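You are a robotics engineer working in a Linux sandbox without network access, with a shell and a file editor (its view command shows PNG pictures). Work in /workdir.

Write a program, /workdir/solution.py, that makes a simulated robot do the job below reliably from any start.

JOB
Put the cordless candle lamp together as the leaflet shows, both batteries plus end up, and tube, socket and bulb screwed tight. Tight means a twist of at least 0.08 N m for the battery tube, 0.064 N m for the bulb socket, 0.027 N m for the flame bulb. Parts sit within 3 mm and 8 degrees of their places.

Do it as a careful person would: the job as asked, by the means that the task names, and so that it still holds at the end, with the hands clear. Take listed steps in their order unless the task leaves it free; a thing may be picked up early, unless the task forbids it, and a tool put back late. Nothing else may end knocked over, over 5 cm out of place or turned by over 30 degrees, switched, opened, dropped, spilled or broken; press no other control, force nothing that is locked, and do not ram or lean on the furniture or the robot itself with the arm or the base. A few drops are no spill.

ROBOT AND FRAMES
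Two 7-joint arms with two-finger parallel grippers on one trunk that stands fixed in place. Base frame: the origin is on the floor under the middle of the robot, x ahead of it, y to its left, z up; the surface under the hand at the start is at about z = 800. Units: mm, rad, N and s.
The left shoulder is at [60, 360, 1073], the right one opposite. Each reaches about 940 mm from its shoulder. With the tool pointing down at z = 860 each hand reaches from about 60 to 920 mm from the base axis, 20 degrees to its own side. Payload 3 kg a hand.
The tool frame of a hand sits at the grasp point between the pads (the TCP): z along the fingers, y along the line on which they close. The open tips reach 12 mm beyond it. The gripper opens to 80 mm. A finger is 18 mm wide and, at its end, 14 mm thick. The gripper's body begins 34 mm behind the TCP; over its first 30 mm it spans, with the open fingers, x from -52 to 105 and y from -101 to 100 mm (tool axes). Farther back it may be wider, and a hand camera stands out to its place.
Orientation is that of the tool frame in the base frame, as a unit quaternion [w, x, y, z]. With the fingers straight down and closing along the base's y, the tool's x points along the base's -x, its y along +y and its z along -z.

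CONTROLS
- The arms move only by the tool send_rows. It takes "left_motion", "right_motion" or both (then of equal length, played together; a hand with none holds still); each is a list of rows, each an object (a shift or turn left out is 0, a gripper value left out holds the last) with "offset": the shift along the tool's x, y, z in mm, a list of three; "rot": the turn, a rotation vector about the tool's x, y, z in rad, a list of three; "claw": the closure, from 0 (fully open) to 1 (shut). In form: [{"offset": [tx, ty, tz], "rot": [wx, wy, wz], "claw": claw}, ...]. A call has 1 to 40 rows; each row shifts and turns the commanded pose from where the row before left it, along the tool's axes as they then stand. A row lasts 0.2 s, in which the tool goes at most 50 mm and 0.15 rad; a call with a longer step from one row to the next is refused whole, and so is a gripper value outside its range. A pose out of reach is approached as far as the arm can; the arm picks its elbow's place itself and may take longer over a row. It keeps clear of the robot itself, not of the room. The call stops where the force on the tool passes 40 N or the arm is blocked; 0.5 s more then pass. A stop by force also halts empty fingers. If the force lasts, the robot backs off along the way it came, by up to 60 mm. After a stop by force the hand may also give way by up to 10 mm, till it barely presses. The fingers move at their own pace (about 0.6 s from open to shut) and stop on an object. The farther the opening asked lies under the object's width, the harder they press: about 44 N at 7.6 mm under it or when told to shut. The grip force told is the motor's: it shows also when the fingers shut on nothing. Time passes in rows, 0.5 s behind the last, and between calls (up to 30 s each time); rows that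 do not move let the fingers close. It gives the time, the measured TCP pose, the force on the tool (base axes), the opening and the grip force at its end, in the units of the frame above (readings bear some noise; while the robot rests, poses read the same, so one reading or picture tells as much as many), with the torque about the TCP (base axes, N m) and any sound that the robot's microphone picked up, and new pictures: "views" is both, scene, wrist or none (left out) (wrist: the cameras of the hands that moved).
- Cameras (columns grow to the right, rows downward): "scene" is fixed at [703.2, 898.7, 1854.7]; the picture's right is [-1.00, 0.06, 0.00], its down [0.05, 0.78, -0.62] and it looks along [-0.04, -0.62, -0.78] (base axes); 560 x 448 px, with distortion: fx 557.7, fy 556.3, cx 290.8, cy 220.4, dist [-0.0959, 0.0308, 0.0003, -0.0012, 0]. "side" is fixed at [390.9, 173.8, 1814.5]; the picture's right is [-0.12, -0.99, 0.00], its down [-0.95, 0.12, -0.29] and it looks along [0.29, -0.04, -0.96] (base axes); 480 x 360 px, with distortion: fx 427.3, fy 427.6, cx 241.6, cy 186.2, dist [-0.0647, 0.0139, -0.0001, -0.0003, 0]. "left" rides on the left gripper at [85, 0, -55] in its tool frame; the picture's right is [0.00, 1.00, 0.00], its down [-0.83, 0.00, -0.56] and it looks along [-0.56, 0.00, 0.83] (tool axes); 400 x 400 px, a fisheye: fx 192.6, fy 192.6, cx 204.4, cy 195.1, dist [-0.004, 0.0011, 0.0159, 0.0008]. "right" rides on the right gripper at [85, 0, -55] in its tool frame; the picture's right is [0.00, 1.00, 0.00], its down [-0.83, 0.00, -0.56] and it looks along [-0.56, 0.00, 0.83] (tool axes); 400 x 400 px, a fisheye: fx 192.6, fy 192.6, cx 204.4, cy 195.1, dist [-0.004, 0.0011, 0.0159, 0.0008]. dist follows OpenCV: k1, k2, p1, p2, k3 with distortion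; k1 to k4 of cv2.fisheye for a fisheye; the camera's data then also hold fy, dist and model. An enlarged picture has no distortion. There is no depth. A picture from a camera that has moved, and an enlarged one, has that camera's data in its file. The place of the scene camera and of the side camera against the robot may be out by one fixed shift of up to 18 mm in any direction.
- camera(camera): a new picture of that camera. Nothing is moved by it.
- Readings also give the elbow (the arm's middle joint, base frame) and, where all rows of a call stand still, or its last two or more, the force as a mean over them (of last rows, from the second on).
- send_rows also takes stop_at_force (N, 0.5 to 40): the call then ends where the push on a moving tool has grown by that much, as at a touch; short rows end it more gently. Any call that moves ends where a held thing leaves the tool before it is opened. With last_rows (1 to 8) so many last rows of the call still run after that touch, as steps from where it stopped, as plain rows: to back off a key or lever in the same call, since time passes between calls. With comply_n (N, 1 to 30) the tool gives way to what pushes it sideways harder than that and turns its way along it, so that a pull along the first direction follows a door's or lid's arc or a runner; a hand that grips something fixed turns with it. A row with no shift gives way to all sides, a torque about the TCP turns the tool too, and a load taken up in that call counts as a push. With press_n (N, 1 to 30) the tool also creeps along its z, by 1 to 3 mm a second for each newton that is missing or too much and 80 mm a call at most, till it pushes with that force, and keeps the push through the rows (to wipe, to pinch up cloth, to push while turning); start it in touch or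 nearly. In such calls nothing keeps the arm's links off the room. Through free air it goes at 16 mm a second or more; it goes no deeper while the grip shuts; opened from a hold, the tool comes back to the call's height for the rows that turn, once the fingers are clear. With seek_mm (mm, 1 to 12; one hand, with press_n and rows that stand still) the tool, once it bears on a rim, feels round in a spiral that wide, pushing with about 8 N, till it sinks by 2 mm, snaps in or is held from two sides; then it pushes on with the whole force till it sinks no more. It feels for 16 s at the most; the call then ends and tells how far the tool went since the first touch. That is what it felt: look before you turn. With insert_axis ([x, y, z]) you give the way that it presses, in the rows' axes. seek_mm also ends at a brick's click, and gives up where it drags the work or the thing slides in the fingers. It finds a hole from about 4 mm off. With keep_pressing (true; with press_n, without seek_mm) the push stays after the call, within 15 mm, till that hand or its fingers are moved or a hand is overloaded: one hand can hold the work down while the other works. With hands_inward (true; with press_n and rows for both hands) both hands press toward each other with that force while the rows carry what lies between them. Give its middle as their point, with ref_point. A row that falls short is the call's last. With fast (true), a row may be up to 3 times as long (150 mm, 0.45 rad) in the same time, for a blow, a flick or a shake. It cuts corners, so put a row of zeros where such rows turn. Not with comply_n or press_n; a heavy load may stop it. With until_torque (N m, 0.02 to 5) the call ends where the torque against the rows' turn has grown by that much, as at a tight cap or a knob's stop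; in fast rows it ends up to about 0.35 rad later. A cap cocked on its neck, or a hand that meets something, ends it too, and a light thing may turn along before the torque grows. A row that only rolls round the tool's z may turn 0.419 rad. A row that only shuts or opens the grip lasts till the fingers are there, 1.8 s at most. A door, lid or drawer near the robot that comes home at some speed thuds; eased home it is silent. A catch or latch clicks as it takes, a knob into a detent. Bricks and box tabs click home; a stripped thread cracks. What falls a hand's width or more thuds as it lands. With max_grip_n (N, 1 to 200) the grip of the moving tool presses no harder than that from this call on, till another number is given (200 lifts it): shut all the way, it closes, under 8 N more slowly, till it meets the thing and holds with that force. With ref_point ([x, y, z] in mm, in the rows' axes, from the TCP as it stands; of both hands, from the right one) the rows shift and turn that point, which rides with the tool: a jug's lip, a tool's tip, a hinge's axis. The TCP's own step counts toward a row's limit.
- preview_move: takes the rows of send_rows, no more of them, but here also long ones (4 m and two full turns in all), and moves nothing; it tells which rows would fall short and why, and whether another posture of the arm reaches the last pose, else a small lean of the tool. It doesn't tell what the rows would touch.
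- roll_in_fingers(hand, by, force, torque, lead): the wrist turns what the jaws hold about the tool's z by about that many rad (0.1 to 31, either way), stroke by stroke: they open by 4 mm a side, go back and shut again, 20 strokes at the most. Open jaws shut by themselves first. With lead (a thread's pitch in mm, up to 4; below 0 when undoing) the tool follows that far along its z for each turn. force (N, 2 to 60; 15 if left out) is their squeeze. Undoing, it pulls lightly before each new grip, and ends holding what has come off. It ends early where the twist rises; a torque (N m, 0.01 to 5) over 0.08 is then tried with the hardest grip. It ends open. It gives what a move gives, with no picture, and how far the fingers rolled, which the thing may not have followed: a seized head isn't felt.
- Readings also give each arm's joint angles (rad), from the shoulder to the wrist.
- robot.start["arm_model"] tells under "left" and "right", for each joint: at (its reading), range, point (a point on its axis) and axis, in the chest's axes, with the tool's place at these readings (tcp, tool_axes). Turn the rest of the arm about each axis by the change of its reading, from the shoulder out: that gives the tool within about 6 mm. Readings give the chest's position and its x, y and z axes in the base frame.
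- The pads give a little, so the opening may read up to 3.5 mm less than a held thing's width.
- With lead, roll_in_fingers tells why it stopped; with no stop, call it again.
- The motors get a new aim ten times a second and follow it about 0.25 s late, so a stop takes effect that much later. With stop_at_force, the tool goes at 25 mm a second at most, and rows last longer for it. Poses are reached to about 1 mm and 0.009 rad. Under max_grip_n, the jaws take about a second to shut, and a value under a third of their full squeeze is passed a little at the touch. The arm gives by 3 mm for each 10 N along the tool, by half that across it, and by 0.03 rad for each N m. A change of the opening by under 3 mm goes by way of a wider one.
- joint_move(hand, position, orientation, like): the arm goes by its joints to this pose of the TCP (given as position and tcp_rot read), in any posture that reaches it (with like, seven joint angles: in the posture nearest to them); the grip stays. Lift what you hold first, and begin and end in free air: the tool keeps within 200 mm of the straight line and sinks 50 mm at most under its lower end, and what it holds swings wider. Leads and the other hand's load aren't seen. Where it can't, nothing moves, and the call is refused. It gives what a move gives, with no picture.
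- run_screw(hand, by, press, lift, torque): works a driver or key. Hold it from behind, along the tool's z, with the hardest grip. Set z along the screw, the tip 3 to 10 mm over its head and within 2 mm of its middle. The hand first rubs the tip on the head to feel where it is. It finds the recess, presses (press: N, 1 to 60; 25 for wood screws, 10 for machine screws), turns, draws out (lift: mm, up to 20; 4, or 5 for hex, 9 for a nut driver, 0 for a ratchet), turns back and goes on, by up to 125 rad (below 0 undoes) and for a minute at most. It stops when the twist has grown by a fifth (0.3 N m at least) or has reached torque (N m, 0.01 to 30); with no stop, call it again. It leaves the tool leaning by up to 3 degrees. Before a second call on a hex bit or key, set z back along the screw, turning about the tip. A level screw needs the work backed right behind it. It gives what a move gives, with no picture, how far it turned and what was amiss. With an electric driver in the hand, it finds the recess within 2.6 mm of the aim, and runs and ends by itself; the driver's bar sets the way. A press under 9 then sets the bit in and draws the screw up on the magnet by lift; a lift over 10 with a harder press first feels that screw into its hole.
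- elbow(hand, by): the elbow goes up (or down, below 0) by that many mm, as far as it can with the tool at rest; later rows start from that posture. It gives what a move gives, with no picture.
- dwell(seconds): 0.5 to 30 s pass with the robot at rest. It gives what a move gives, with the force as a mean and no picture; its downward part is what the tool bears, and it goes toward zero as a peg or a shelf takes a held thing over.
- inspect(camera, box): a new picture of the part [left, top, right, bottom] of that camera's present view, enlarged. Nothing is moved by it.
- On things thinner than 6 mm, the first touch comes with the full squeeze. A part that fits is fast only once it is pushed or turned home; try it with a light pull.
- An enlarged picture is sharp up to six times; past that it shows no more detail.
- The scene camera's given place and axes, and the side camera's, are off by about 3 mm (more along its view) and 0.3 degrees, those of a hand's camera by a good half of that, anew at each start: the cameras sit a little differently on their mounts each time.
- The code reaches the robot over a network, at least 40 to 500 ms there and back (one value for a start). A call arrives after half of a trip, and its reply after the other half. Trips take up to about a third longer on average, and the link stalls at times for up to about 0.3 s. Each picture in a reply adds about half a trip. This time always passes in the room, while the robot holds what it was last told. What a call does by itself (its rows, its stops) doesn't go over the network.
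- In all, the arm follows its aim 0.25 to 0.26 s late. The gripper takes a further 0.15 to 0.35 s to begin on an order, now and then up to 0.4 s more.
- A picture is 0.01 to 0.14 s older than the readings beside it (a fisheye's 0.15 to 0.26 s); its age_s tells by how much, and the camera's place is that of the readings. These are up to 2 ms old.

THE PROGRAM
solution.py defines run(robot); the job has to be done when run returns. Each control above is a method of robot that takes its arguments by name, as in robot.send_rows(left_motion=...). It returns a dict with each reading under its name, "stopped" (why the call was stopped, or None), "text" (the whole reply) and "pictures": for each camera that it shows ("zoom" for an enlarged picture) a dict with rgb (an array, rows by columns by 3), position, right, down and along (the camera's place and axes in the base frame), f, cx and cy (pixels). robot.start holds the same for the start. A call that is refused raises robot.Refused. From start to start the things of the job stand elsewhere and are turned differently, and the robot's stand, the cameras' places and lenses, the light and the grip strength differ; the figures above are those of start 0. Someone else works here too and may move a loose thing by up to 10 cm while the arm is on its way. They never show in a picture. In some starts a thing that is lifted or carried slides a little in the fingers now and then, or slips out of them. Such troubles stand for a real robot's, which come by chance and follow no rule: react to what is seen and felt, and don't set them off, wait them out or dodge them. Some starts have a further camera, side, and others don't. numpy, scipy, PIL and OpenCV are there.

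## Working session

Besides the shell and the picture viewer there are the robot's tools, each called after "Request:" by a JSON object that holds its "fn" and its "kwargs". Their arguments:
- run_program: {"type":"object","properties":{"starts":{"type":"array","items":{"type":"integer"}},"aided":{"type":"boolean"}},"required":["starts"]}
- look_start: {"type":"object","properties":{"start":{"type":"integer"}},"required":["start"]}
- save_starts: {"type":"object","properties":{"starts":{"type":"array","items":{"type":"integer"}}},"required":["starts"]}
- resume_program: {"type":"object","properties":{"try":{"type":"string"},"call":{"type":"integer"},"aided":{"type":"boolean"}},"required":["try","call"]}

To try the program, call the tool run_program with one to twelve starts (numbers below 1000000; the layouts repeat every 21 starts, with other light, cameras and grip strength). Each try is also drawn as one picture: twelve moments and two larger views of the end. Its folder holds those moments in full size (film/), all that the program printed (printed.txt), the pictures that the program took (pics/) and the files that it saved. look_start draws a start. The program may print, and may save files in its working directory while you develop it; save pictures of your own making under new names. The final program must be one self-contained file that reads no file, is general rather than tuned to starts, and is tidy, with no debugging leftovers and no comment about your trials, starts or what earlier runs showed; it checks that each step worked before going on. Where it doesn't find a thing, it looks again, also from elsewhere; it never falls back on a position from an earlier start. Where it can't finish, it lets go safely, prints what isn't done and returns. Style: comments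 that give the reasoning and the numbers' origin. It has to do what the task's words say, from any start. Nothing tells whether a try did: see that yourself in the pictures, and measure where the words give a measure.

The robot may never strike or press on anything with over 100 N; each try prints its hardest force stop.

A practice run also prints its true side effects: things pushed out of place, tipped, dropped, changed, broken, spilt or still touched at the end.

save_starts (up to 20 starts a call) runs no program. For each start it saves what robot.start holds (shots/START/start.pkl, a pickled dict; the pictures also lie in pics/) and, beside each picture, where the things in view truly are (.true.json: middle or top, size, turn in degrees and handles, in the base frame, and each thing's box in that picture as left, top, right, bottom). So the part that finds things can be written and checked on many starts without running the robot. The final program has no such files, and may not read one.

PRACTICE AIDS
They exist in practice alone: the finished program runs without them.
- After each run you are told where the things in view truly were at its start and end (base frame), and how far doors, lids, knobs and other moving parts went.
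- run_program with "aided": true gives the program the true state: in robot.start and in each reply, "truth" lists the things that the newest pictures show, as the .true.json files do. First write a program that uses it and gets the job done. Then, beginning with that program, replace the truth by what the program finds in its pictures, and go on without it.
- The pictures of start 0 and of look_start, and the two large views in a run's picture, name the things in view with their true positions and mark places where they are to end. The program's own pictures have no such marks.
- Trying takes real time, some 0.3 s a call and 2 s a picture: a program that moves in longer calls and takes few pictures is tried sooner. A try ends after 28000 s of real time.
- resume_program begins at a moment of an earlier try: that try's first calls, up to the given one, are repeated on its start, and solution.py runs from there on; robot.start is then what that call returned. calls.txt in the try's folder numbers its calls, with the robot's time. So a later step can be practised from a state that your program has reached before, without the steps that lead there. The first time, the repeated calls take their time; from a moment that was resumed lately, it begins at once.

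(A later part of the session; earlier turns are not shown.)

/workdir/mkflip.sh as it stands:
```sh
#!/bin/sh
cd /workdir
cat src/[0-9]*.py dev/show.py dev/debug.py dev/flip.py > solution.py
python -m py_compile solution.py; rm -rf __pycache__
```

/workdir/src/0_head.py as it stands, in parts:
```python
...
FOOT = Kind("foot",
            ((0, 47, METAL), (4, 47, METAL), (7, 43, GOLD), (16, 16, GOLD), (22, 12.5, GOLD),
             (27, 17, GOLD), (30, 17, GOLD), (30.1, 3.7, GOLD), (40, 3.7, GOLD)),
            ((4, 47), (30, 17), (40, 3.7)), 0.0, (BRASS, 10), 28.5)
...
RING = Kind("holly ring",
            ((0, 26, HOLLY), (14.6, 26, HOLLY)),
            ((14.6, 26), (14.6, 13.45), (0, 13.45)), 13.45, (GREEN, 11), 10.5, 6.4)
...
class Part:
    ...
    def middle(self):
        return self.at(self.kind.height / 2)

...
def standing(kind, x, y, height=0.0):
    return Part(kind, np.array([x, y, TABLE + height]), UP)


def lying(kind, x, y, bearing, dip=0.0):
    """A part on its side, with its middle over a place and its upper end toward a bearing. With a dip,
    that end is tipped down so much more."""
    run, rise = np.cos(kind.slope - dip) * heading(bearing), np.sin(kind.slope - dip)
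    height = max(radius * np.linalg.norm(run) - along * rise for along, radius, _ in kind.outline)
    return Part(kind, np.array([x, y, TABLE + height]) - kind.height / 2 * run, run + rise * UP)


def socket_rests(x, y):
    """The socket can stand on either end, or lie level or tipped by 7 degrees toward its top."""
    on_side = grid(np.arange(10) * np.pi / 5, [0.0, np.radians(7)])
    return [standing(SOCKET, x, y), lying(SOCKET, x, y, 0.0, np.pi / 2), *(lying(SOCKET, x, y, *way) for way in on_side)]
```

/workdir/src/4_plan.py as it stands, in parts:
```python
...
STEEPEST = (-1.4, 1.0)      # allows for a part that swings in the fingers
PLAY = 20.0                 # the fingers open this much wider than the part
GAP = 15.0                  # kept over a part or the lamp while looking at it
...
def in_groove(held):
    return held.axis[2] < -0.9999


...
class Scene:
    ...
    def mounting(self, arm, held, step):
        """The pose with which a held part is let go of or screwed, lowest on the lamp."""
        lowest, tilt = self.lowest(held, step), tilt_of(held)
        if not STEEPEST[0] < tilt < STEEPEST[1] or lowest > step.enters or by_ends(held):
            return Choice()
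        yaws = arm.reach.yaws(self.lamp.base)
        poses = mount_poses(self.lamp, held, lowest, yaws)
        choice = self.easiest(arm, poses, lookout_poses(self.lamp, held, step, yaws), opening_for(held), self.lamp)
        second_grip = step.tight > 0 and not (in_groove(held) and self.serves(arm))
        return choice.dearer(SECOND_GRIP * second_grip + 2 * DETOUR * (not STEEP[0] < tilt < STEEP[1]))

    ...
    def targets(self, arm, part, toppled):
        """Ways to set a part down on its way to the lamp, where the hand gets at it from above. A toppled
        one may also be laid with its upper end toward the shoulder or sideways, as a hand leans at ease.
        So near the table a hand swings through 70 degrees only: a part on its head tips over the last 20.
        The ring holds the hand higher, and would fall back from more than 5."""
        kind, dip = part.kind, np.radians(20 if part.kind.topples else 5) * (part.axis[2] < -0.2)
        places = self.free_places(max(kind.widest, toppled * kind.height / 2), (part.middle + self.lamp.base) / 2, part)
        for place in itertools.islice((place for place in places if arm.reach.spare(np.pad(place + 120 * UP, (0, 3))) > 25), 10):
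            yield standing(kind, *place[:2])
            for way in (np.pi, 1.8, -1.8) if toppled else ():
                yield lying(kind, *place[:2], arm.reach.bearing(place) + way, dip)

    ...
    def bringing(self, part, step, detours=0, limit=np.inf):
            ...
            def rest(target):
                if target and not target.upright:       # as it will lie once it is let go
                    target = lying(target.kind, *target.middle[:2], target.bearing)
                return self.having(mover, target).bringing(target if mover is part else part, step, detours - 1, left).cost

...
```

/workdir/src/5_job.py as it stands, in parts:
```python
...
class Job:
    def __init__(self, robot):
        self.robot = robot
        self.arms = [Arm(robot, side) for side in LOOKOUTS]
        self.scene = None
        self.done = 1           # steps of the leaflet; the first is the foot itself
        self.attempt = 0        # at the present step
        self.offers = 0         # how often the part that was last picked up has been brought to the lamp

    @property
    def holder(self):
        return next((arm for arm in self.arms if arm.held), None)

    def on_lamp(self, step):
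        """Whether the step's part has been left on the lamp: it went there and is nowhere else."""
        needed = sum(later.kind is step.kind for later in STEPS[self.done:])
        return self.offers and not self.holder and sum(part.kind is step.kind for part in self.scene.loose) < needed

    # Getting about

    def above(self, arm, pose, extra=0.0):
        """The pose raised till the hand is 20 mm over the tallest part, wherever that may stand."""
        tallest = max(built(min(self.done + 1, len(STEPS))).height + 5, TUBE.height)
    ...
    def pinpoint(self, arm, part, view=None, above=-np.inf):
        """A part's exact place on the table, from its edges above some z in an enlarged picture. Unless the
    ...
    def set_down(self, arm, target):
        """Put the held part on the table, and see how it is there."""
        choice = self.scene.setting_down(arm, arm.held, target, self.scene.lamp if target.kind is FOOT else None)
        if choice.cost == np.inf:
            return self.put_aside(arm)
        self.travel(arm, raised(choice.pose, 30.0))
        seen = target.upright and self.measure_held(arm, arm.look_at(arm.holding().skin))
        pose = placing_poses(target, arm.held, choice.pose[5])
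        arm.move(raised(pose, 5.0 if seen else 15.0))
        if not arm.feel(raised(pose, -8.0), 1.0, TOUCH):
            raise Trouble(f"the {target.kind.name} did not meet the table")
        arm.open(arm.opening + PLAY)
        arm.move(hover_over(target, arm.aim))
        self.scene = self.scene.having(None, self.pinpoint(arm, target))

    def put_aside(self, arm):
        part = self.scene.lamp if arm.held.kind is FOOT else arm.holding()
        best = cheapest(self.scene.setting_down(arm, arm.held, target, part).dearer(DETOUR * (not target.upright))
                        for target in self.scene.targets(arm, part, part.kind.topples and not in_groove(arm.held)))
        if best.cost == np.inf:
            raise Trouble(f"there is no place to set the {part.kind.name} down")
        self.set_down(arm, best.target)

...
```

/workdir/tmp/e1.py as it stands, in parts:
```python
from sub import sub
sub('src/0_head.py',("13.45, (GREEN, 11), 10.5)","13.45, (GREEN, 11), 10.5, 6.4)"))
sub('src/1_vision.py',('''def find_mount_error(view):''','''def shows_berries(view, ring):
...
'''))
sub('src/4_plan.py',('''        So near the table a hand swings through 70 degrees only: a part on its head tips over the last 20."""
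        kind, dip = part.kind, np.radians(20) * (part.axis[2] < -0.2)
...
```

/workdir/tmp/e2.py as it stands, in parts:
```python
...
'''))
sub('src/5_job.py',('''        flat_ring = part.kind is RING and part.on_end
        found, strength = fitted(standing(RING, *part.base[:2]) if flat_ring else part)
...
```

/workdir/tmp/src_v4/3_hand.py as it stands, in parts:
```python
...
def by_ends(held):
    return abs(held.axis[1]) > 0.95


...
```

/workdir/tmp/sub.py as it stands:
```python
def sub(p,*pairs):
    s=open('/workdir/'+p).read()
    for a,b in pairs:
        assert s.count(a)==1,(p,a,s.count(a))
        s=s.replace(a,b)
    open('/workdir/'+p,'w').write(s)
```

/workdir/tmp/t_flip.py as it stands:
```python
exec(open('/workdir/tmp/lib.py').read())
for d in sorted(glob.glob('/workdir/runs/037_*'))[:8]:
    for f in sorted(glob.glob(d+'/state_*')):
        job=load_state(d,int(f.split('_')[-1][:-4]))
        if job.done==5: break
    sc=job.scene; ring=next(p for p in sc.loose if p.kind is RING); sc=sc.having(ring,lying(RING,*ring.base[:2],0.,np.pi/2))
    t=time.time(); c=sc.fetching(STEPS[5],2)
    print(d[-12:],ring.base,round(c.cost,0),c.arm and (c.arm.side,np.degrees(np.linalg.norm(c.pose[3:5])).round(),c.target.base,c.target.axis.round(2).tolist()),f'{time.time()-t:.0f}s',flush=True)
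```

Request:
{"fn": "run_program", "kwargs": {"starts": [153,155,158,154,151,157], "aided": true}}

```text
start 153: the program ran to its end; ended at 439 s after 184 calls; force stops 0; side effects: none; picture: runs/041_start153/film.png
truly, at the start (base frame, mm): weighted lamp foot middle [735.0, -35.0, 820.0], turned -103.0 degrees; battery middle [704.0, -122.0, 825.0], turned 40.0 degrees; battery middle [589.0, -131.0, 825.0], turned 53.0 degrees; candle sleeve middle [898.0, -271.0, 848.0], turned 92.0 degrees; holly ring middle [614.0, 38.0, 808.0], turned -36.0 degrees; battery tube middle [772.0, -159.0, 860.0], turned 86.0 degrees; bulb socket middle [597.0, 273.0, 811.0], turned 169.0 degrees; flame bulb middle [620.0, -319.0, 829.0], turned 162.0 degrees; drilled parts block middle [680.0, -250.0, 810.0], turned -90.0 degrees; leaflet middle [823.0, 269.0, 933.0], turned -93.0 degrees
truly, at the end (base frame, mm): weighted lamp foot middle [682.0, -37.0, 820.0], turned -110.0 degrees; battery middle [682.0, -37.0, 923.0], turned 38.0 degrees; battery middle [682.0, -37.0, 873.0], turned 57.0 degrees; candle sleeve middle [682.0, -37.0, 892.0], turned 154.0 degrees; holly ring middle [754.0, 37.0, 810.0], turned -76.0 degrees; battery tube middle [682.0, -37.0, 890.0], turned 88.0 degrees; bulb socket middle [597.0, 273.0, 811.0], turned 169.0 degrees; flame bulb middle [620.0, -319.0, 829.0], turned 162.0 degrees; tissue box middle [729.0, 652.0, 836.0], turned -72.0 degrees
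truly, parts that move: top wrapping sideboard drawer slides from 0 (shut) to 308 (open) mm: 0 at the start, 0 to 0 on the way, 0 at the end; right wrapping sideboard door turns from 0 (shut) to 108 (open) degrees: 0 at the start, 0 to 0 on the way, 0 at the end
Step 6, attempt 1: the lamp is not where it was.
Step 6, attempt 2: the lamp is not where it was.
Step 6, attempt 3: there is no place to set the holly ring down.
Step 6, attempt 4: there is no place to set the holly ring down.
Step 6, attempt 5: there is no place to set the holly ring down.
Step 6, attempt 6: there is no place to set the holly ring down.
Step 6, attempt 7: there is no place to set the holly ring down.
Step 6, attempt 8: there is no place to set the holly ring down.
Step 6, attempt 9: there is no place to set the holly ring down.
Step 6, attempt 10: there is no place to set the holly ring down.
Step 6, attempt 11: there is no place to set the holly ring down.
Step 6, attempt 12: there is no place to set the holly ring down.
Not done: holly ring, bulb socket, flame bulb.
robot time 438 s, calls 184, real 547 s

start 155: the program ran to its end; ended at 522 s after 234 calls; force stops 0; side effects: none; picture: runs/041_start155/film.png
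truly, at the start (base frame, mm): weighted lamp foot middle [666.0, 190.0, 820.0], turned 109.0 degrees; battery middle [640.0, -273.0, 825.0], turned 1.0 degrees; battery middle [832.0, -403.0, 825.0], turned -54.0 degrees; candle sleeve middle [734.0, -130.0, 848.0], turned -22.0 degrees; holly ring middle [633.0, 2.0, 808.0], turned 136.0 degrees; battery tube middle [801.0, -154.0, 860.0], turned 170.0 degrees; bulb socket middle [731.0, -58.0, 811.0], turned 173.0 degrees; flame bulb middle [896.0, -165.0, 829.0], turned -177.0 degrees; drilled parts block middle [730.0, -350.0, 810.0], turned -90.0 degrees; leaflet middle [889.0, 170.0, 933.0], turned -90.0 degrees
truly, at the end (base frame, mm): weighted lamp foot middle [657.0, -105.0, 820.0], turned 108.0 degrees; battery middle [657.0, -105.0, 873.0], turned 14.0 degrees; battery middle [658.0, -105.0, 923.0], turned -9.0 degrees; candle sleeve middle [658.0, -104.0, 892.0], turned 23.0 degrees; holly ring middle [702.0, -78.0, 824.0], turned -164.0 degrees; battery tube middle [657.0, -105.0, 890.0], turned -177.0 degrees; bulb socket middle [732.0, -58.0, 811.0], turned 174.0 degrees; flame bulb middle [896.0, -165.0, 829.0], turned -177.0 degrees; drilled parts block middle [730.0, -350.0, 810.0], turned -90.0 degrees
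truly, parts that move: top wrapping sideboard drawer slides from 0 (shut) to 308 (open) mm: 0 at the start, 0 to 0 on the way, 0 at the end; middle wrapping sideboard drawer slides from 0 (shut) to 308 (open) mm: 0 at the start, 0 to 0 on the way, 0 at the end; right wrapping sideboard door turns from 0 (shut) to 108 (open) degrees: 0 at the start, 0 to 0 on the way, 0 at the end
Step 3, attempt 1: the battery left the fingers.
Step 4, attempt 1: the battery is not where it was.
Step 6, attempt 1: the lamp is not where it was.
Step 6, attempt 2: the lamp is not where it was.
Step 6, attempt 3: there is no place to set the holly ring down.
Step 6, attempt 4: there is no place to set the holly ring down.
Step 6, attempt 5: there is no place to set the holly ring down.
Step 6, attempt 6: there is no place to set the holly ring down.
Step 6, attempt 7: there is no place to set the holly ring down.
Step 6, attempt 8: there is no place to set the holly ring down.
Step 6, attempt 9: there is no place to set the holly ring down.
Step 6, attempt 10: there is no place to set the holly ring down.
Step 6, attempt 11: there is no place to set the holly ring down.
Step 6, attempt 12: there is no place to set the holly ring down.
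Not done: holly ring, bulb socket, flame bulb.
robot time 522 s, calls 234, real 689 s

start 158: the program ran to its end; ended at 346 s after 163 calls; force stops 0; side effects: none; picture: runs/041_start158/film.png
truly, at the start (base frame, mm): weighted lamp foot middle [696.0, -88.0, 820.0], turned -36.0 degrees; battery middle [824.0, -157.0, 825.0], turned 7.0 degrees; battery middle [583.0, -304.0, 825.0], turned 156.0 degrees; candle sleeve middle [775.0, -271.0, 848.0], turned -120.0 degrees; holly ring middle [599.0, 59.0, 808.0], turned -165.0 degrees; battery tube middle [867.0, -41.0, 860.0], turned 4.0 degrees; bulb socket middle [566.0, -17.0, 811.0], turned 25.0 degrees; flame bulb middle [583.0, -384.0, 829.0], turned -10.0 degrees; leaflet middle [833.0, 229.0, 933.0], turned -91.0 degrees; drilled parts block middle [680.0, -300.0, 810.0], turned -90.0 degrees
truly, at the end (base frame, mm): weighted lamp foot middle [696.0, -85.0, 820.0], turned -34.0 degrees; battery middle [697.0, -85.0, 923.0], turned 43.0 degrees; battery middle [696.0, -85.0, 873.0], turned 173.0 degrees; candle sleeve middle [697.0, -85.0, 892.0], turned -104.0 degrees; holly ring middle [784.0, -150.0, 808.0], turned -109.0 degrees; battery tube middle [696.0, -85.0, 890.0], turned 49.0 degrees; bulb socket middle [566.0, -17.0, 811.0], turned 25.0 degrees; flame bulb middle [583.0, -384.0, 829.0], turned -10.0 degrees; drilled parts block middle [680.0, -300.0, 810.0], turned -90.0 degrees; tissue box middle [729.0, 602.0, 836.0], turned -72.0 degrees
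truly, parts that move: top wrapping sideboard drawer slides from 0 (shut) to 308 (open) mm: 0 at the start, 0 to 0 on the way, 0 at the end; right wrapping sideboard door turns from 0 (shut) to 108 (open) degrees: 0 at the start, 0 to 0 on the way, 0 at the end
Step 6, attempt 1: the lamp is not where it was.
Step 6, attempt 2: the lamp is not where it was.
Step 6, attempt 3: there is no place to set the holly ring down.
Step 6, attempt 4: there is no place to set the holly ring down.
Step 6, attempt 5: there is no place to set the holly ring down.
Step 6, attempt 6: there is no place to set the holly ring down.
Step 6, attempt 7: there is no place to set the holly ring down.
Step 6, attempt 8: there is no place to set the holly ring down.
Step 6, attempt 9: there is no place to set the holly ring down.
Step 6, attempt 10: there is no place to set the holly ring down.
Step 6, attempt 11: there is no place to set the holly ring down.
Step 6, attempt 12: there is no place to set the holly ring down.
Not done: holly ring, bulb socket, flame bulb.
robot time 346 s, calls 163, real 491 s

start 154: the program ran to its end; ended at 425 s after 177 calls; force stops 0; side effects: none; picture: runs/041_start154/film.png
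truly, at the start (base frame, mm): weighted lamp foot middle [810.0, -84.0, 820.0], turned 115.0 degrees; battery middle [709.0, -245.0, 825.0], turned -114.0 degrees; battery middle [667.0, -31.0, 825.0], turned -77.0 degrees; candle sleeve middle [908.0, -116.0, 848.0], turned 17.0 degrees; holly ring middle [707.0, 43.0, 808.0], turned 12.0 degrees; battery tube middle [869.0, -212.0, 860.0], turned -43.0 degrees; bulb socket middle [755.0, 113.0, 811.0], turned 96.0 degrees; flame bulb middle [680.0, -285.0, 829.0], turned -154.0 degrees; drilled parts block middle [780.0, -300.0, 810.0], turned -90.0 degrees
truly, at the end (base frame, mm): weighted lamp foot middle [766.0, -112.0, 820.0], turned -18.0 degrees; battery middle [765.0, -112.0, 923.0], turned -75.0 degrees; battery middle [766.0, -113.0, 873.0], turned -86.0 degrees; candle sleeve middle [766.0, -112.0, 892.0], turned -59.0 degrees; holly ring middle [826.0, -81.0, 812.0], turned 71.0 degrees; battery tube middle [766.0, -112.0, 890.0], turned -144.0 degrees; bulb socket middle [755.0, 113.0, 811.0], turned 96.0 degrees; flame bulb middle [680.0, -285.0, 829.0], turned -154.0 degrees
truly, parts that move: top wrapping sideboard drawer slides from 0 (shut) to 308 (open) mm: 0 at the start, 0 to 0 on the way, 0 at the end; right wrapping sideboard door turns from 0 (shut) to 108 (open) degrees: 0 at the start, 0 to 0 on the way, 0 at the end
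Step 6, attempt 1: the holly ring is not to be made out in the fingers.
Step 6, attempt 2: the holly ring is not to be made out in the fingers.
Step 6, attempt 3: there is no place to set the holly ring down.
Step 6, attempt 4: there is no place to set the holly ring down.
Step 6, attempt 5: there is no place to set the holly ring down.
Step 6, attempt 6: there is no place to set the holly ring down.
Step 6, attempt 7: there is no place to set the holly ring down.
Step 6, attempt 8: there is no place to set the holly ring down.
Step 6, attempt 9: there is no place to set the holly ring down.
Step 6, attempt 10: there is no place to set the holly ring down.
Step 6, attempt 11: there is no place to set the holly ring down.
Step 6, attempt 12: there is no place to set the holly ring down.
Not done: holly ring, bulb socket, flame bulb.
robot time 425 s, calls 177, real 635 s

start 151: the program ran to its end; ended at 549 s after 238 calls; force stops 0; side effects: none; picture: runs/041_start151/film.png
truly, at the start (base frame, mm): weighted lamp foot middle [607.0, -9.0, 820.0], turned 171.0 degrees; battery middle [693.0, -164.0, 825.0], turned -8.0 degrees; battery middle [568.0, -209.0, 825.0], turned -63.0 degrees; candle sleeve middle [645.0, -126.0, 848.0], turned 120.0 degrees; holly ring middle [725.0, -42.0, 808.0], turned -116.0 degrees; battery tube middle [851.0, -250.0, 860.0], turned 152.0 degrees; bulb socket middle [644.0, 299.0, 811.0], turned -10.0 degrees; flame bulb middle [838.0, -164.0, 829.0], turned -108.0 degrees; drilled parts block middle [680.0, -300.0, 810.0], turned -90.0 degrees; leaflet middle [811.0, 247.0, 933.0], turned -90.0 degrees
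truly, at the end (base frame, mm): weighted lamp foot middle [608.0, -6.0, 820.0], turned 175.0 degrees; battery middle [608.0, -6.0, 923.0], turned 77.0 degrees; battery middle [607.0, -6.0, 873.0], turned -47.0 degrees; candle sleeve middle [608.0, -6.0, 892.0], turned 131.0 degrees; holly ring middle [636.0, -84.0, 808.0], turned 123.0 degrees; battery tube middle [608.0, -6.0, 890.0], turned -149.0 degrees; bulb socket middle [644.0, 299.0, 811.0], turned -10.0 degrees; flame bulb middle [838.0, -164.0, 829.0], turned -108.0 degrees; drilled parts block middle [680.0, -300.0, 810.0], turned -90.0 degrees; tissue box middle [729.0, 602.0, 836.0], turned -72.0 degrees
truly, parts that move: top wrapping sideboard drawer slides from 0 (shut) to 308 (open) mm: 0 at the start, 0 to 0 on the way, 0 at the end; right wrapping sideboard door turns from 0 (shut) to 108 (open) degrees: 0 at the start, 0 to 0 on the way, 0 at the end
Step 6, attempt 1: the holly ring is not where it was.
Step 6, attempt 2: the holly ring is not where it was.
Step 6, attempt 3: the lamp is not where it was.
Step 6, attempt 4: the lamp is not where it was.
Step 6, attempt 5: there is no place to set the holly ring down.
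Step 6, attempt 6: there is no place to set the holly ring down.
Step 6, attempt 7: there is no place to set the holly ring down.
Step 6, attempt 8: there is no place to set the holly ring down.
Step 6, attempt 9: there is no place to set the holly ring down.
Step 6, attempt 10: there is no place to set the holly ring down.
Step 6, attempt 11: there is no place to set the holly ring down.
Step 6, attempt 12: there is no place to set the holly ring down.
Not done: holly ring, bulb socket, flame bulb.
robot time 549 s, calls 238, real 823 s

start 157: the program ran to its end; ended at 414 s after 163 calls; force stops 0; side effects: none; picture: runs/041_start157/film.png
truly, at the start (base frame, mm): weighted lamp foot middle [713.0, 31.0, 820.0], turned -15.0 degrees; battery middle [631.0, 101.0, 825.0], turned -78.0 degrees; battery middle [857.0, -289.0, 825.0], turned 78.0 degrees; candle sleeve middle [767.0, -93.0, 848.0], turned -59.0 degrees; holly ring middle [650.0, 294.0, 808.0], turned -20.0 degrees; battery tube middle [611.0, -65.0, 860.0], turned 76.0 degrees; bulb socket middle [601.0, 211.0, 811.0], turned 114.0 degrees; flame bulb middle [758.0, -199.0, 829.0], turned -30.0 degrees; drilled parts block middle [680.0, -200.0, 810.0], turned -90.0 degrees; leaflet middle [830.0, 329.0, 933.0], turned -92.0 degrees
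truly, at the end (base frame, mm): weighted lamp foot middle [720.0, 33.0, 820.0], turned -18.0 degrees; battery middle [720.0, 32.0, 873.0], turned -80.0 degrees; battery middle [719.0, 33.0, 923.0], turned -164.0 degrees; candle sleeve middle [719.0, 33.0, 892.0], turned 11.0 degrees; holly ring middle [814.0, -24.0, 808.0], turned 96.0 degrees; battery tube middle [720.0, 33.0, 890.0], turned 85.0 degrees; bulb socket middle [601.0, 211.0, 811.0], turned 114.0 degrees; flame bulb middle [758.0, -199.0, 829.0], turned -30.0 degrees
truly, parts that move: top wrapping sideboard drawer slides from 0 (shut) to 308 (open) mm: 0 at the start, 0 to 0 on the way, 0 at the end; middle wrapping sideboard drawer slides from 0 (shut) to 308 (open) mm: 0 at the start, 0 to 0 on the way, 0 at the end; right wrapping sideboard door turns from 0 (shut) to 108 (open) degrees: 0 at the start, 0 to 0 on the way, 0 at the end
Step 6, attempt 1: the lamp is not where it was.
Step 6, attempt 2: the lamp is not where it was.
Step 6, attempt 3: there is no place to set the holly ring down.
Step 6, attempt 4: there is no place to set the holly ring down.
Step 6, attempt 5: there is no place to set the holly ring down.
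Step 6, attempt 6: there is no place to set the holly ring down.
Step 6, attempt 7: there is no place to set the holly ring down.
Step 6, attempt 8: there is no place to set the holly ring down.
Step 6, attempt 9: there is no place to set the holly ring down.
Step 6, attempt 10: there is no place to set the holly ring down.
Step 6, attempt 11: there is no place to set the holly ring down.
Step 6, attempt 12: there is no place to set the holly ring down.
Not done: holly ring, bulb socket, flame bulb.
robot time 414 s, calls 163, real 533 s
```

```bash
cd /workdir; for s in 153 158 154 151 157; do echo == $s; n=$(grep -n "> add holly" runs/041_start$s/log.txt | head -1 | cut -d: -f1); tail -n +$n runs/041_start$s/log.txt | grep -E "fit|trouble in (pick|set|insert)|> (pick)|heard" | head -12 | sed -E 's/  +/ /g; s/array//g; s/holly ring/R/g' | cut -c1-150; done
```

```text
== 153
143 315 > pick_up left R cost 0 [612.87, 38.81, 813.5, -0.0, -0.0, -1.39] -> None
150 331 #29 v32 fit2 R moved [1.6 0. 0. ] s=0.34 like=0.88/1.00 err [ 0.4 0.8 -0.7] tilt 0/0 local [-0.1 -0.1 40.4] -0.4
150 331 > pick_up left R cost 328 [613.79, 39.9, 816.09, -0.38, -0.22, -1.04] -> ('R', ([604.1, 151.8, 827.2]), ([ 0.1, 1. , -0.1]))
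154 364 #30 v34 fit2 R moved [-0.5 0.7 0. ] s=0.29 like=0.89/1.00 err [-0.1 1.5 -0.7] tilt 0/0 local [18. -0.2 37.9] 24.8
164 386 #31 v35 fit2s R moved [-8.8 -6.3 0. ] s=0.25 like=0.73/1.00 err [ 2.4 -2.4 1.5] tilt 95/90 local [-48.4 -7.7 21. ] -155.1
164 386 > pick_up left R cost 104 [596.6, 153.88, 829.26, -0.43, 0.06, -1.72] -> None
168 396 #32 v37 fit2s R moved [-1.9 1.7 0. ] s=0.32 like=0.83/1.00 err [ 0.3 -0.7 1.5] tilt 95/90 local [16.3 -3.3 50.9] -70.0
174 414 #33 v38 fit1 R moved [ 0. -0. 1.6] s=0.35 like=0.89/0.69 err [-0.7 -1. 0.8] tilt 0/175 local [-4.2 0. 4.3] -69.9
174 414 #34 v38 fit1s R moved [-0.1 -0.1 1.6] s=0.39 like=0.88/0.72 err [-0.7 -0.9 0.8] tilt 1/175 local [-4.2 0. 4.2] -71.1
174 414 #35 v38 fit2 lamp moved [0. 0. 0.] s=0.00 like=0.00/0.00 err [0.2 1. 0. ] tilt 0/0 local [-174.9 -1.3 25.2] -69.9
175 414 ! trouble in insert the lamp is not where it was
178 418 #36 v40 fit1 R moved [ 0. -0. 0.1] s=0.35 like=0.89/0.69 err [-0.9 -1.4 1.2] tilt 0/175 local [-4.1 0. 4.3] -69.9
== 158
124 237 > pick_up right R cost 0 [598.5, 58.35, 813.5, 0.0, -0.0, 1.52] -> None
128 244 #27 v29 fit2 R moved [ 1. -0.1 0. ] s=0.42 like=0.87/1.00 err [ 0.5 -0.8 -0.7] tilt 0/0 local [ 0.1 -0.9 42. ] 0.0
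128 244 > pick_up right R cost 324 [599.62, 56.94, 816.09, 0.43, 0.05, 1.7] -> ('R', ([604. , 68.6, 827.2]), ([ 0.4, -0.9, -0.1]))
132 279 #28 v31 fit2 R moved [0.1 0. 0. ] s=0.44 like=0.87/1.00 err [ 0.6 -0.8 -0.7] tilt 0/0 local [16.1 -0.2 38. ] 25.0
142 299 #29 v32 fit2s R moved [-3.2 6.4 0. ] s=0.29 like=0.78/1.00 err [-0.1 1.4 0.5] tilt 95/90 local [-48.1 0.5 22.2] -154.9
142 299 > pick_up right R cost 54 [604.58, 67.07, 829.14, 0.47, 0.23, 2.02] -> None
146 308 #30 v34 fit2s R moved [ 0.3 -0.6 0. ] s=0.39 like=0.82/1.00 err [0. 0.8 0.5] tilt 95/90 local [18.5 0.2 49.6] -65.0
152 323 #31 v35 fit1 R moved [0. 0. 1.4] s=0.34 like=0.89/0.74 err [-0.2 0.1 0.9] tilt 0/175 local [-5.4 -0. 6.3] -64.9
152 323 #32 v35 fit1s R moved [ 0.2 -0.1 1.5] s=0.36 like=0.90/0.72 err [-0.2 0.1 1. ] tilt 2/175 local [-5.3 0. 6.5] -63.3
152 323 #33 v35 fit2 lamp moved [-0.6 0.8 0. ] s=0.71 like=0.00/0.00 err [-0.1 0.6 0. ] tilt 0/0 local [-173. -1.6 41.4] -64.8
153 323 ! trouble in insert the lamp is not where it was
156 327 #34 v37 fit1 R moved [0. 0. 0.1] s=0.34 like=0.89/0.74 err [-0.5 0.6 1.2] tilt 0/175 local [-5.4 -0. 6.3] -64.9
== 154
140 300 > pick_up right R cost 0 [707.16, 44.14, 813.5, 0.0, -0.0, 1.42] -> None
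144 308 #31 v33 fit2 R moved [-0.1 -1.6 0. ] s=0.46 like=0.87/1.00 err [ 0. -0.4 -0.7] tilt 0/0 local [ 0.9 -0.6 42.6] -0.1
144 308 > pick_up right R cost 401 [706.26, 41.59, 816.09, 0.34, -0.27, 0.9] -> ('R', ([ 678.8, -167.2, 827.2]), ([-0.5, 0.9, -0.1]))
148 345 #32 v35 fit2 R moved [-0.3 0.4 0. ] s=0.41 like=0.89/1.00 err [-0.2 0. -0.7] tilt 0/0 local [15.9 0.7 38.4] 25.0
159 368 #33 v36 fit2s R moved [ 4.8 -6.4 0. ] s=0.30 like=0.76/1.00 err [ 1.8 -1.4 0.5] tilt 95/90 local [-47.8 0. 21.8] -154.7
159 368 > pick_up right R cost 208 [678.51, -165.14, 828.04, -0.9, -0.54, 2.11] -> None
164 387 #34 v38 fit2s R moved [-0.6 0.7 0. ] s=0.29 like=0.73/1.00 err [ 1.1 -0.8 0.5] tilt 95/90 local [-40.6 -0.5 33.7] 35.4
170 404 #35 v39 fit1 R moved [0. 0. 0.] s=0.00 like=0.82/0.44 err [-0.6 -0.3 0. ] tilt 0/175 local [3.3 0. 9.4] 34.9
170 404 #36 v39 fit1s R moved [0. 0. 0.] s=0.00 like=0.82/0.44 err [-0.6 -0.3 0. ] tilt 0/175 local [3.3 0. 9.4] 34.9
170 404 ! trouble in insert the R is not to be made out in the fingers
173 408 #37 v40 fit1 R moved [0. 0. 0.] s=0.00 like=0.77/0.44 err [-1.1 -0.5 0. ] tilt 0/175 local [ 3.3 -0. 9.4] 34.9
173 408 #38 v40 fit1s R moved [0. 0. 0.] s=0.00 like=0.77/0.44 err [-1.1 -0.5 0. ] tilt 0/175 local [ 3.3 -0. 9.4] 34.9
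== 151
125 239 > pick_up left R cost 6 [725.21, -41.94, 813.5, -0.0, -0.0, -1.23] -> None
131 253 #27 v29 fit2 R moved [-0.7 -0.2 0. ] s=0.34 like=0.87/1.00 err [-0.5 -0.2 -0.7] tilt 0/0 local [ 1.6 -1.6 42.2] 0.3
131 253 > pick_up right R cost 443 [724.4, -43.43, 816.09, 0.43, -0.04, 1.48] -> ('R', ([701.3, -91.9, 827.2]), ([-0.6, 0.8, -0.1]))
137 297 #28 v31 fit2 R moved [ 0.4 -1. 0. ] s=0.39 like=0.86/1.00 err [-0. -1.2 -0.7] tilt 0/0 local [16. 0.3 38.5] 25.1
148 320 #29 v32 fit2s R moved [ 0.3 -8. 0. ] s=0.24 like=0.77/1.00 err [ 2.4 -0.9 0.5] tilt 95/90 local [-47.7 -4.5 22. ] -154.8
148 320 > pick_up right R cost 158 [697.44, -93.85, 829.54, 0.0, 0.0, 2.18] -> ('R', ([733.8, -98.4, 826. ]), ([-0.9, -0.4, 0. ]))
153 352 #30 v34 fit2s R moved [-2.5 0.9 0. ] s=0.23 like=0.82/1.00 err [-0.1 0. 0.5] tilt 95/90 local [ 4.4 1.5 53.7] 94.7
163 376 #31 v35 fit2s R moved [3. 7.7 0. ] s=0.09 like=0.03/1.00 err [ 23. -33.2 0. ] tilt 90/90 local [16.4 -6.3 50.7] 95.1
163 376 ! trouble in set_down the R is not where it was
182 402 > pick_up right R cost 156 [706.02, -58.81, 829.0, 0.0, -0.0, 0.39] -> ('R', ([740.9, -78.8, 826. ]), ([ 0.2, -1. , 0. ]))
188 443 #32 v45 fit2s R moved [ 2.2 -0.2 0. ] s=0.25 like=0.83/1.00 err [1.1 0.2 0. ] tilt 90/90 local [-9.1 -1.2 52.8] -90.1
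198 467 #33 v46 fit2s R moved [-8.7 -7. 0. ] s=0.14 like=0.46/1.00 err [ 5.4 -4.1 0. ] tilt 90/90 local [-1.1 9.7 52.6] -89.7
== 157
121 278 > pick_up left R cost 0 [650.34, 295.87, 813.5, -0.0, -0.0, -0.62] -> None
127 293 #25 v28 fit2 R moved [-0.7 -1.8 0. ] s=0.41 like=0.88/1.00 err [-0.3 0.1 -0.7] tilt 0/0 local [-0.2 -2. 41.5] 0.2
127 293 > pick_up right R cost 453 [648.35, 293.4, 816.34, 0.24, -0.46, 0.48] -> ('R', ([605.4, -83.9, 827.2]), ([ 0.2, -1. , -0.1]))
133 338 #26 v30 fit2 R moved [0.6 0.4 0. ] s=0.36 like=0.84/1.00 err [ 0.3 0.5 -0.7] tilt 0/0 local [18.4 0.8 36.8] 30.0
143 362 #27 v31 fit2s R moved [0.5 0.2 0. ] s=0.26 like=0.73/1.00 err [0.3 0.1 0.5] tilt 95/90 local [-42.9 -0.3 32.2] -149.8
143 362 > pick_up right R cost 91 [607.54, -92.1, 829.26, 0.43, 0.08, 1.76] -> None
147 372 #28 v33 fit2s R moved [-1.4 1.8 0. ] s=0.31 like=0.79/1.00 err [-0.9 2. 0.5] tilt 95/90 local [11.6 0.3 53.3] -70.3
153 389 #29 v34 fit1 R moved [ 0. -0. 2.1] s=0.34 like=0.87/0.70 err [-0.7 0. 0.5] tilt 0/175 local [-5.3 0. 4.7] -70.1
153 389 #30 v34 fit1s R moved [-0. 0. 2.2] s=0.34 like=0.87/0.70 err [-0.7 0. 0.6] tilt 1/175 local [-5.2 0. 4.6] -70.6
153 389 #31 v34 fit2 lamp moved [0. 0.7 0. ] s=0.00 like=0.00/0.00 err [-0.7 0.6 0. ] tilt 0/0 local [-175.6 -1. 26.3] -69.7
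154 389 ! trouble in insert the lamp is not where it was
157 394 #32 v36 fit1 R moved [0. 0. 0.] s=0.34 like=0.88/0.70 err [-0.3 0. 0.5] tilt 0/175 local [-5.3 0. 4.7] -70.1
```

```bash
cd /workdir; cat > tmp/e3.py <<'EOF'
from sub import sub
sub('src/0_head.py',('''    @property
    def topples(self):
        """Whether it can come to rest on its side; the flat parts fall back."""
        return self.height > 1.5 * self.widest

''',''),('''def socket_rests(x, y):''','''def at_rest(part):
    """How a part settles that is let go of on the table, perhaps tipped on an edge."""
    x, y = part.middle[:2]
    return standing(part.kind, x, y) if part.axis[2] > 0.9 else lying(part.kind, x, y, part.bearing)


def socket_rests(x, y):'''))
sub('src/4_plan.py',('''        So near the table a hand swings through 70 degrees only: a part on its head tips over the last 20.
        The ring holds the hand higher, and would fall back from more than 5."""
        kind, dip = part.kind, np.radians(20 if part.kind.topples else 5) * (part.axis[2] < -0.2)
''','''        So near the table a hand swings through 70 degrees only: a part on its head tips over the last 20.
        The ring is turned over by way of its rim, on which it stays only if it is let go of within 5."""
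        kind = part.kind
        dip = np.radians((5 if part.on_end else -70) if kind is RING else 20 * (part.axis[2] < -0.2))
'''),('''                if target and not target.upright:       # as it will lie once it is let go
                    target = lying(target.kind, *target.middle[:2], target.bearing)
''','''                target = target and at_rest(target)
'''),('''        if not STEEPEST[0] < tilt < STEEPEST[1] or lowest > step.enters or by_ends(held):
''','''        least, most = RING_TILTS if held.kind is RING else STEEPEST
        if not least < tilt < most or lowest > step.enters or by_ends(held):
'''),('''PLAY = 20.0 ''','''RING_TILTS = (-0.9, 0.55)   # beyond these, the wide ring hides the lamp or is seen edge on
PLAY = 20.0 '''))
sub('src/5_job.py',('self.pinpoint(arm, target))','self.pinpoint(arm, at_rest(target)))'),
('part.kind.topples and not in_groove(arm.held)','part.kind is not FOOT and not in_groove(arm.held)'))
EOF
cd tmp && python e3.py; cd ..; ./mkflip.sh;  sed -i "s#runs/037_\*'))\[:8\]#runs/041_*'))[:8]#" tmp/t_flip.py; OMP_NUM_THREADS=1 OPENBLAS_NUM_THREADS=1 timeout 570 python tmp/t_flip.py
```

```text
041_start151 [725.2 -41.9 800. ] 655.0 ('right', np.float64(50.0), array([ 745.8, -137.2,  827.2]), [-0.52, 0.85, -0.09]) 144s
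041_start153 [612.9  38.8 800. ] 512.0 ('left', np.float64(25.0), array([604.1, 151.8, 827.2]), [0.12, 0.99, -0.09]) 221s
```

Request:
{"fn": "run_program", "kwargs": {"starts": [153,155,158,154,157], "aided": true}}

```text
start 153: the program ran to its end; ended at 670 s after 283 calls; force stops 0; side effects: none; picture: runs/042_start153/film.png
truly, at the start (base frame, mm): weighted lamp foot middle [735.0, -35.0, 820.0], turned -103.0 degrees; battery middle [704.0, -122.0, 825.0], turned 40.0 degrees; battery middle [589.0, -131.0, 825.0], turned 53.0 degrees; candle sleeve middle [898.0, -271.0, 848.0], turned 92.0 degrees; holly ring middle [614.0, 38.0, 808.0], turned -36.0 degrees; battery tube middle [772.0, -159.0, 860.0], turned 86.0 degrees; bulb socket middle [597.0, 273.0, 811.0], turned 169.0 degrees; flame bulb middle [620.0, -319.0, 829.0], turned 162.0 degrees; drilled parts block middle [680.0, -250.0, 810.0], turned -90.0 degrees; leaflet middle [823.0, 269.0, 933.0], turned -93.0 degrees
truly, at the end (base frame, mm): weighted lamp foot middle [685.0, -31.0, 820.0], turned -140.0 degrees; battery middle [686.0, -32.0, 923.0], turned 11.0 degrees; battery middle [685.0, -32.0, 873.0], turned 31.0 degrees; candle sleeve middle [685.0, -31.0, 892.0], turned 130.0 degrees; holly ring middle [685.0, -30.0, 852.0], turned -13.0 degrees; battery tube middle [685.0, -31.0, 890.0], turned 59.0 degrees; bulb socket middle [685.0, -31.0, 954.0], turned 122.0 degrees; flame bulb middle [685.0, -31.0, 984.0], turned -157.0 degrees
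truly, parts that move: top wrapping sideboard drawer slides from 0 (shut) to 308 (open) mm: 0 at the start, 0 to 0 on the way, 0 at the end; right wrapping sideboard door turns from 0 (shut) to 108 (open) degrees: 0 at the start, 0 to 0 on the way, 0 at the end; middle wrapping sideboard drawer slides from 0 (shut) to 308 (open) mm: 0 at the start, 0 to 0 on the way, 0 at the end
The lamp is together.
robot time 670 s, calls 283, real 1248 s

start 155: the program ran to its end; ended at 642 s after 268 calls; force stops 11, the hardest at 48 N; side effects: none; picture: runs/042_start155/film.png
truly, at the start (base frame, mm): weighted lamp foot middle [666.0, 190.0, 820.0], turned 109.0 degrees; battery middle [640.0, -273.0, 825.0], turned 1.0 degrees; battery middle [832.0, -403.0, 825.0], turned -54.0 degrees; candle sleeve middle [734.0, -130.0, 848.0], turned -22.0 degrees; holly ring middle [633.0, 2.0, 808.0], turned 136.0 degrees; battery tube middle [801.0, -154.0, 860.0], turned 170.0 degrees; bulb socket middle [731.0, -58.0, 811.0], turned 173.0 degrees; flame bulb middle [896.0, -165.0, 829.0], turned -177.0 degrees; drilled parts block middle [730.0, -350.0, 810.0], turned -90.0 degrees; leaflet middle [889.0, 170.0, 933.0], turned -90.0 degrees
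truly, at the end (base frame, mm): weighted lamp foot middle [679.0, 254.0, 820.0], turned -95.0 degrees; battery middle [678.0, 255.0, 923.0], turned -175.0 degrees; battery middle [678.0, 255.0, 873.0], turned 139.0 degrees; candle sleeve middle [678.0, 254.0, 892.0], turned 106.0 degrees; holly ring middle [678.0, 254.0, 852.0], turned 19.0 degrees; battery tube middle [679.0, 254.0, 890.0], turned -13.0 degrees; bulb socket middle [679.0, 254.0, 957.0], turned 67.0 degrees; flame bulb middle [896.0, -165.0, 829.0], turned -177.0 degrees; drilled parts block middle [730.0, -350.0, 810.0], turned -90.0 degrees
truly, parts that move: top wrapping sideboard drawer slides from 0 (shut) to 308 (open) mm: 0 at the start, 0 to 0 on the way, 0 at the end; middle wrapping sideboard drawer slides from 0 (shut) to 308 (open) mm: 0 at the start, 0 to 0 on the way, 0 at the end; right wrapping sideboard door turns from 0 (shut) to 108 (open) degrees: 0 at the start, 0 to 0 on the way, 0 at the end
Step 7, attempt 1: the bulb socket left the fingers.
Step 7, attempt 2: the bulb socket does not go on.
Step 7, attempt 3: the lamp is not where it was.
Step 7, attempt 4: the left arm met something.
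Step 7, attempt 5: the left arm met something.
Step 7, attempt 6: the left arm met something.
Step 7, attempt 7: the left arm met something.
Step 7, attempt 8: the left arm met something.
Step 7, attempt 9: the left arm met something.
Step 7, attempt 10: the left arm met something.
Step 7, attempt 11: the left arm met something.
Step 7, attempt 12: the left arm met something.
Not done: bulb socket, flame bulb.
robot time 642 s, calls 268, real 1346 s

start 158: the program ran to its end; ended at 568 s after 258 calls; force stops 0; side effects: none; picture: runs/042_start158/film.png
truly, at the start (base frame, mm): weighted lamp foot middle [696.0, -88.0, 820.0], turned -36.0 degrees; battery middle [824.0, -157.0, 825.0], turned 7.0 degrees; battery middle [583.0, -304.0, 825.0], turned 156.0 degrees; candle sleeve middle [775.0, -271.0, 848.0], turned -120.0 degrees; holly ring middle [599.0, 59.0, 808.0], turned -165.0 degrees; battery tube middle [867.0, -41.0, 860.0], turned 4.0 degrees; bulb socket middle [566.0, -17.0, 811.0], turned 25.0 degrees; flame bulb middle [583.0, -384.0, 829.0], turned -10.0 degrees; leaflet middle [833.0, 229.0, 933.0], turned -91.0 degrees; drilled parts block middle [680.0, -300.0, 810.0], turned -90.0 degrees
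truly, at the end (base frame, mm): weighted lamp foot middle [696.0, -82.0, 820.0], turned -48.0 degrees; battery middle [695.0, -82.0, 923.0], turned 33.0 degrees; battery middle [695.0, -82.0, 873.0], turned 161.0 degrees; candle sleeve middle [696.0, -81.0, 892.0], turned -117.0 degrees; holly ring middle [696.0, -81.0, 852.0], turned 169.0 degrees; battery tube middle [696.0, -82.0, 890.0], turned 33.0 degrees; bulb socket middle [696.0, -82.0, 954.0], turned -9.0 degrees; flame bulb middle [696.0, -82.0, 984.0], turned 2.0 degrees; drilled parts block middle [680.0, -300.0, 810.0], turned -90.0 degrees; tissue box middle [729.0, 602.0, 836.0], turned -72.0 degrees
truly, parts that move: top wrapping sideboard drawer slides from 0 (shut) to 308 (open) mm: 0 at the start, 0 to 0 on the way, 0 at the end; right wrapping sideboard door turns from 0 (shut) to 108 (open) degrees: 0 at the start, 0 to 0 on the way, 0 at the end
The lamp is together.
robot time 568 s, calls 258, real 1205 s

start 154: the program ran to its end; ended at 660 s after 282 calls; force stops 0; side effects: none; picture: runs/042_start154/film.png
truly, at the start (base frame, mm): weighted lamp foot middle [810.0, -84.0, 820.0], turned 115.0 degrees; battery middle [709.0, -245.0, 825.0], turned -114.0 degrees; battery middle [667.0, -31.0, 825.0], turned -77.0 degrees; candle sleeve middle [908.0, -116.0, 848.0], turned 17.0 degrees; holly ring middle [707.0, 43.0, 808.0], turned 12.0 degrees; battery tube middle [869.0, -212.0, 860.0], turned -43.0 degrees; bulb socket middle [755.0, 113.0, 811.0], turned 96.0 degrees; flame bulb middle [680.0, -285.0, 829.0], turned -154.0 degrees; drilled parts block middle [780.0, -300.0, 810.0], turned -90.0 degrees
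truly, at the end (base frame, mm): weighted lamp foot middle [769.0, -112.0, 820.0], turned -38.0 degrees; battery middle [769.0, -111.0, 923.0], turned -115.0 degrees; battery middle [768.0, -112.0, 873.0], turned -106.0 degrees; candle sleeve middle [768.0, -111.0, 892.0], turned -79.0 degrees; holly ring middle [768.0, -111.0, 852.0], turned -35.0 degrees; battery tube middle [769.0, -112.0, 890.0], turned -165.0 degrees; bulb socket middle [769.0, -112.0, 954.0], turned -20.0 degrees; flame bulb middle [769.0, -112.0, 984.0], turned -161.0 degrees
truly, parts that move: top wrapping sideboard drawer slides from 0 (shut) to 308 (open) mm: 0 at the start, 0 to 0 on the way, 0 at the end; right wrapping sideboard door turns from 0 (shut) to 108 (open) degrees: 0 at the start, 0 to 0 on the way, 0 at the end; middle wrapping sideboard drawer slides from 0 (shut) to 308 (open) mm: 0 at the start, 0 to 0 on the way, 0 at the end
The lamp is together.
robot time 660 s, calls 282, real 1255 s

start 157: the program ran to its end; ended at 652 s after 262 calls; force stops 0; side effects: none; picture: runs/042_start157/film.png
truly, at the start (base frame, mm): weighted lamp foot middle [713.0, 31.0, 820.0], turned -15.0 degrees; battery middle [631.0, 101.0, 825.0], turned -78.0 degrees; battery middle [857.0, -289.0, 825.0], turned 78.0 degrees; candle sleeve middle [767.0, -93.0, 848.0], turned -59.0 degrees; holly ring middle [650.0, 294.0, 808.0], turned -20.0 degrees; battery tube middle [611.0, -65.0, 860.0], turned 76.0 degrees; bulb socket middle [601.0, 211.0, 811.0], turned 114.0 degrees; flame bulb middle [758.0, -199.0, 829.0], turned -30.0 degrees; drilled parts block middle [680.0, -200.0, 810.0], turned -90.0 degrees; leaflet middle [830.0, 329.0,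 933.0], turned -92.0 degrees
truly, at the end (base frame, mm): weighted lamp foot middle [723.0, 31.0, 820.0], turned -23.0 degrees; battery middle [723.0, 31.0, 923.0], turned -164.0 degrees; candle sleeve middle [724.0, 30.0, 892.0], turned 13.0 degrees; holly ring middle [724.0, 30.0, 852.0], turned -6.0 degrees; battery tube middle [723.0, 31.0, 890.0], turned 80.0 degrees; bulb socket middle [723.0, 31.0, 954.0], turned 91.0 degrees; flame bulb middle [723.0, 31.0, 984.0], turned 75.0 degrees
truly, parts that move: top wrapping sideboard drawer slides from 0 (shut) to 308 (open) mm: 0 at the start, 0 to 0 on the way, 0 at the end; middle wrapping sideboard drawer slides from 0 (shut) to 308 (open) mm: 0 at the start, 0 to 0 on the way, 0 at the end; right wrapping sideboard door turns from 0 (shut) to 108 (open) degrees: 0 at the start, 0 to 0 on the way, 0 at the end
The lamp is together.
robot time 651 s, calls 262, real 1104 s
```

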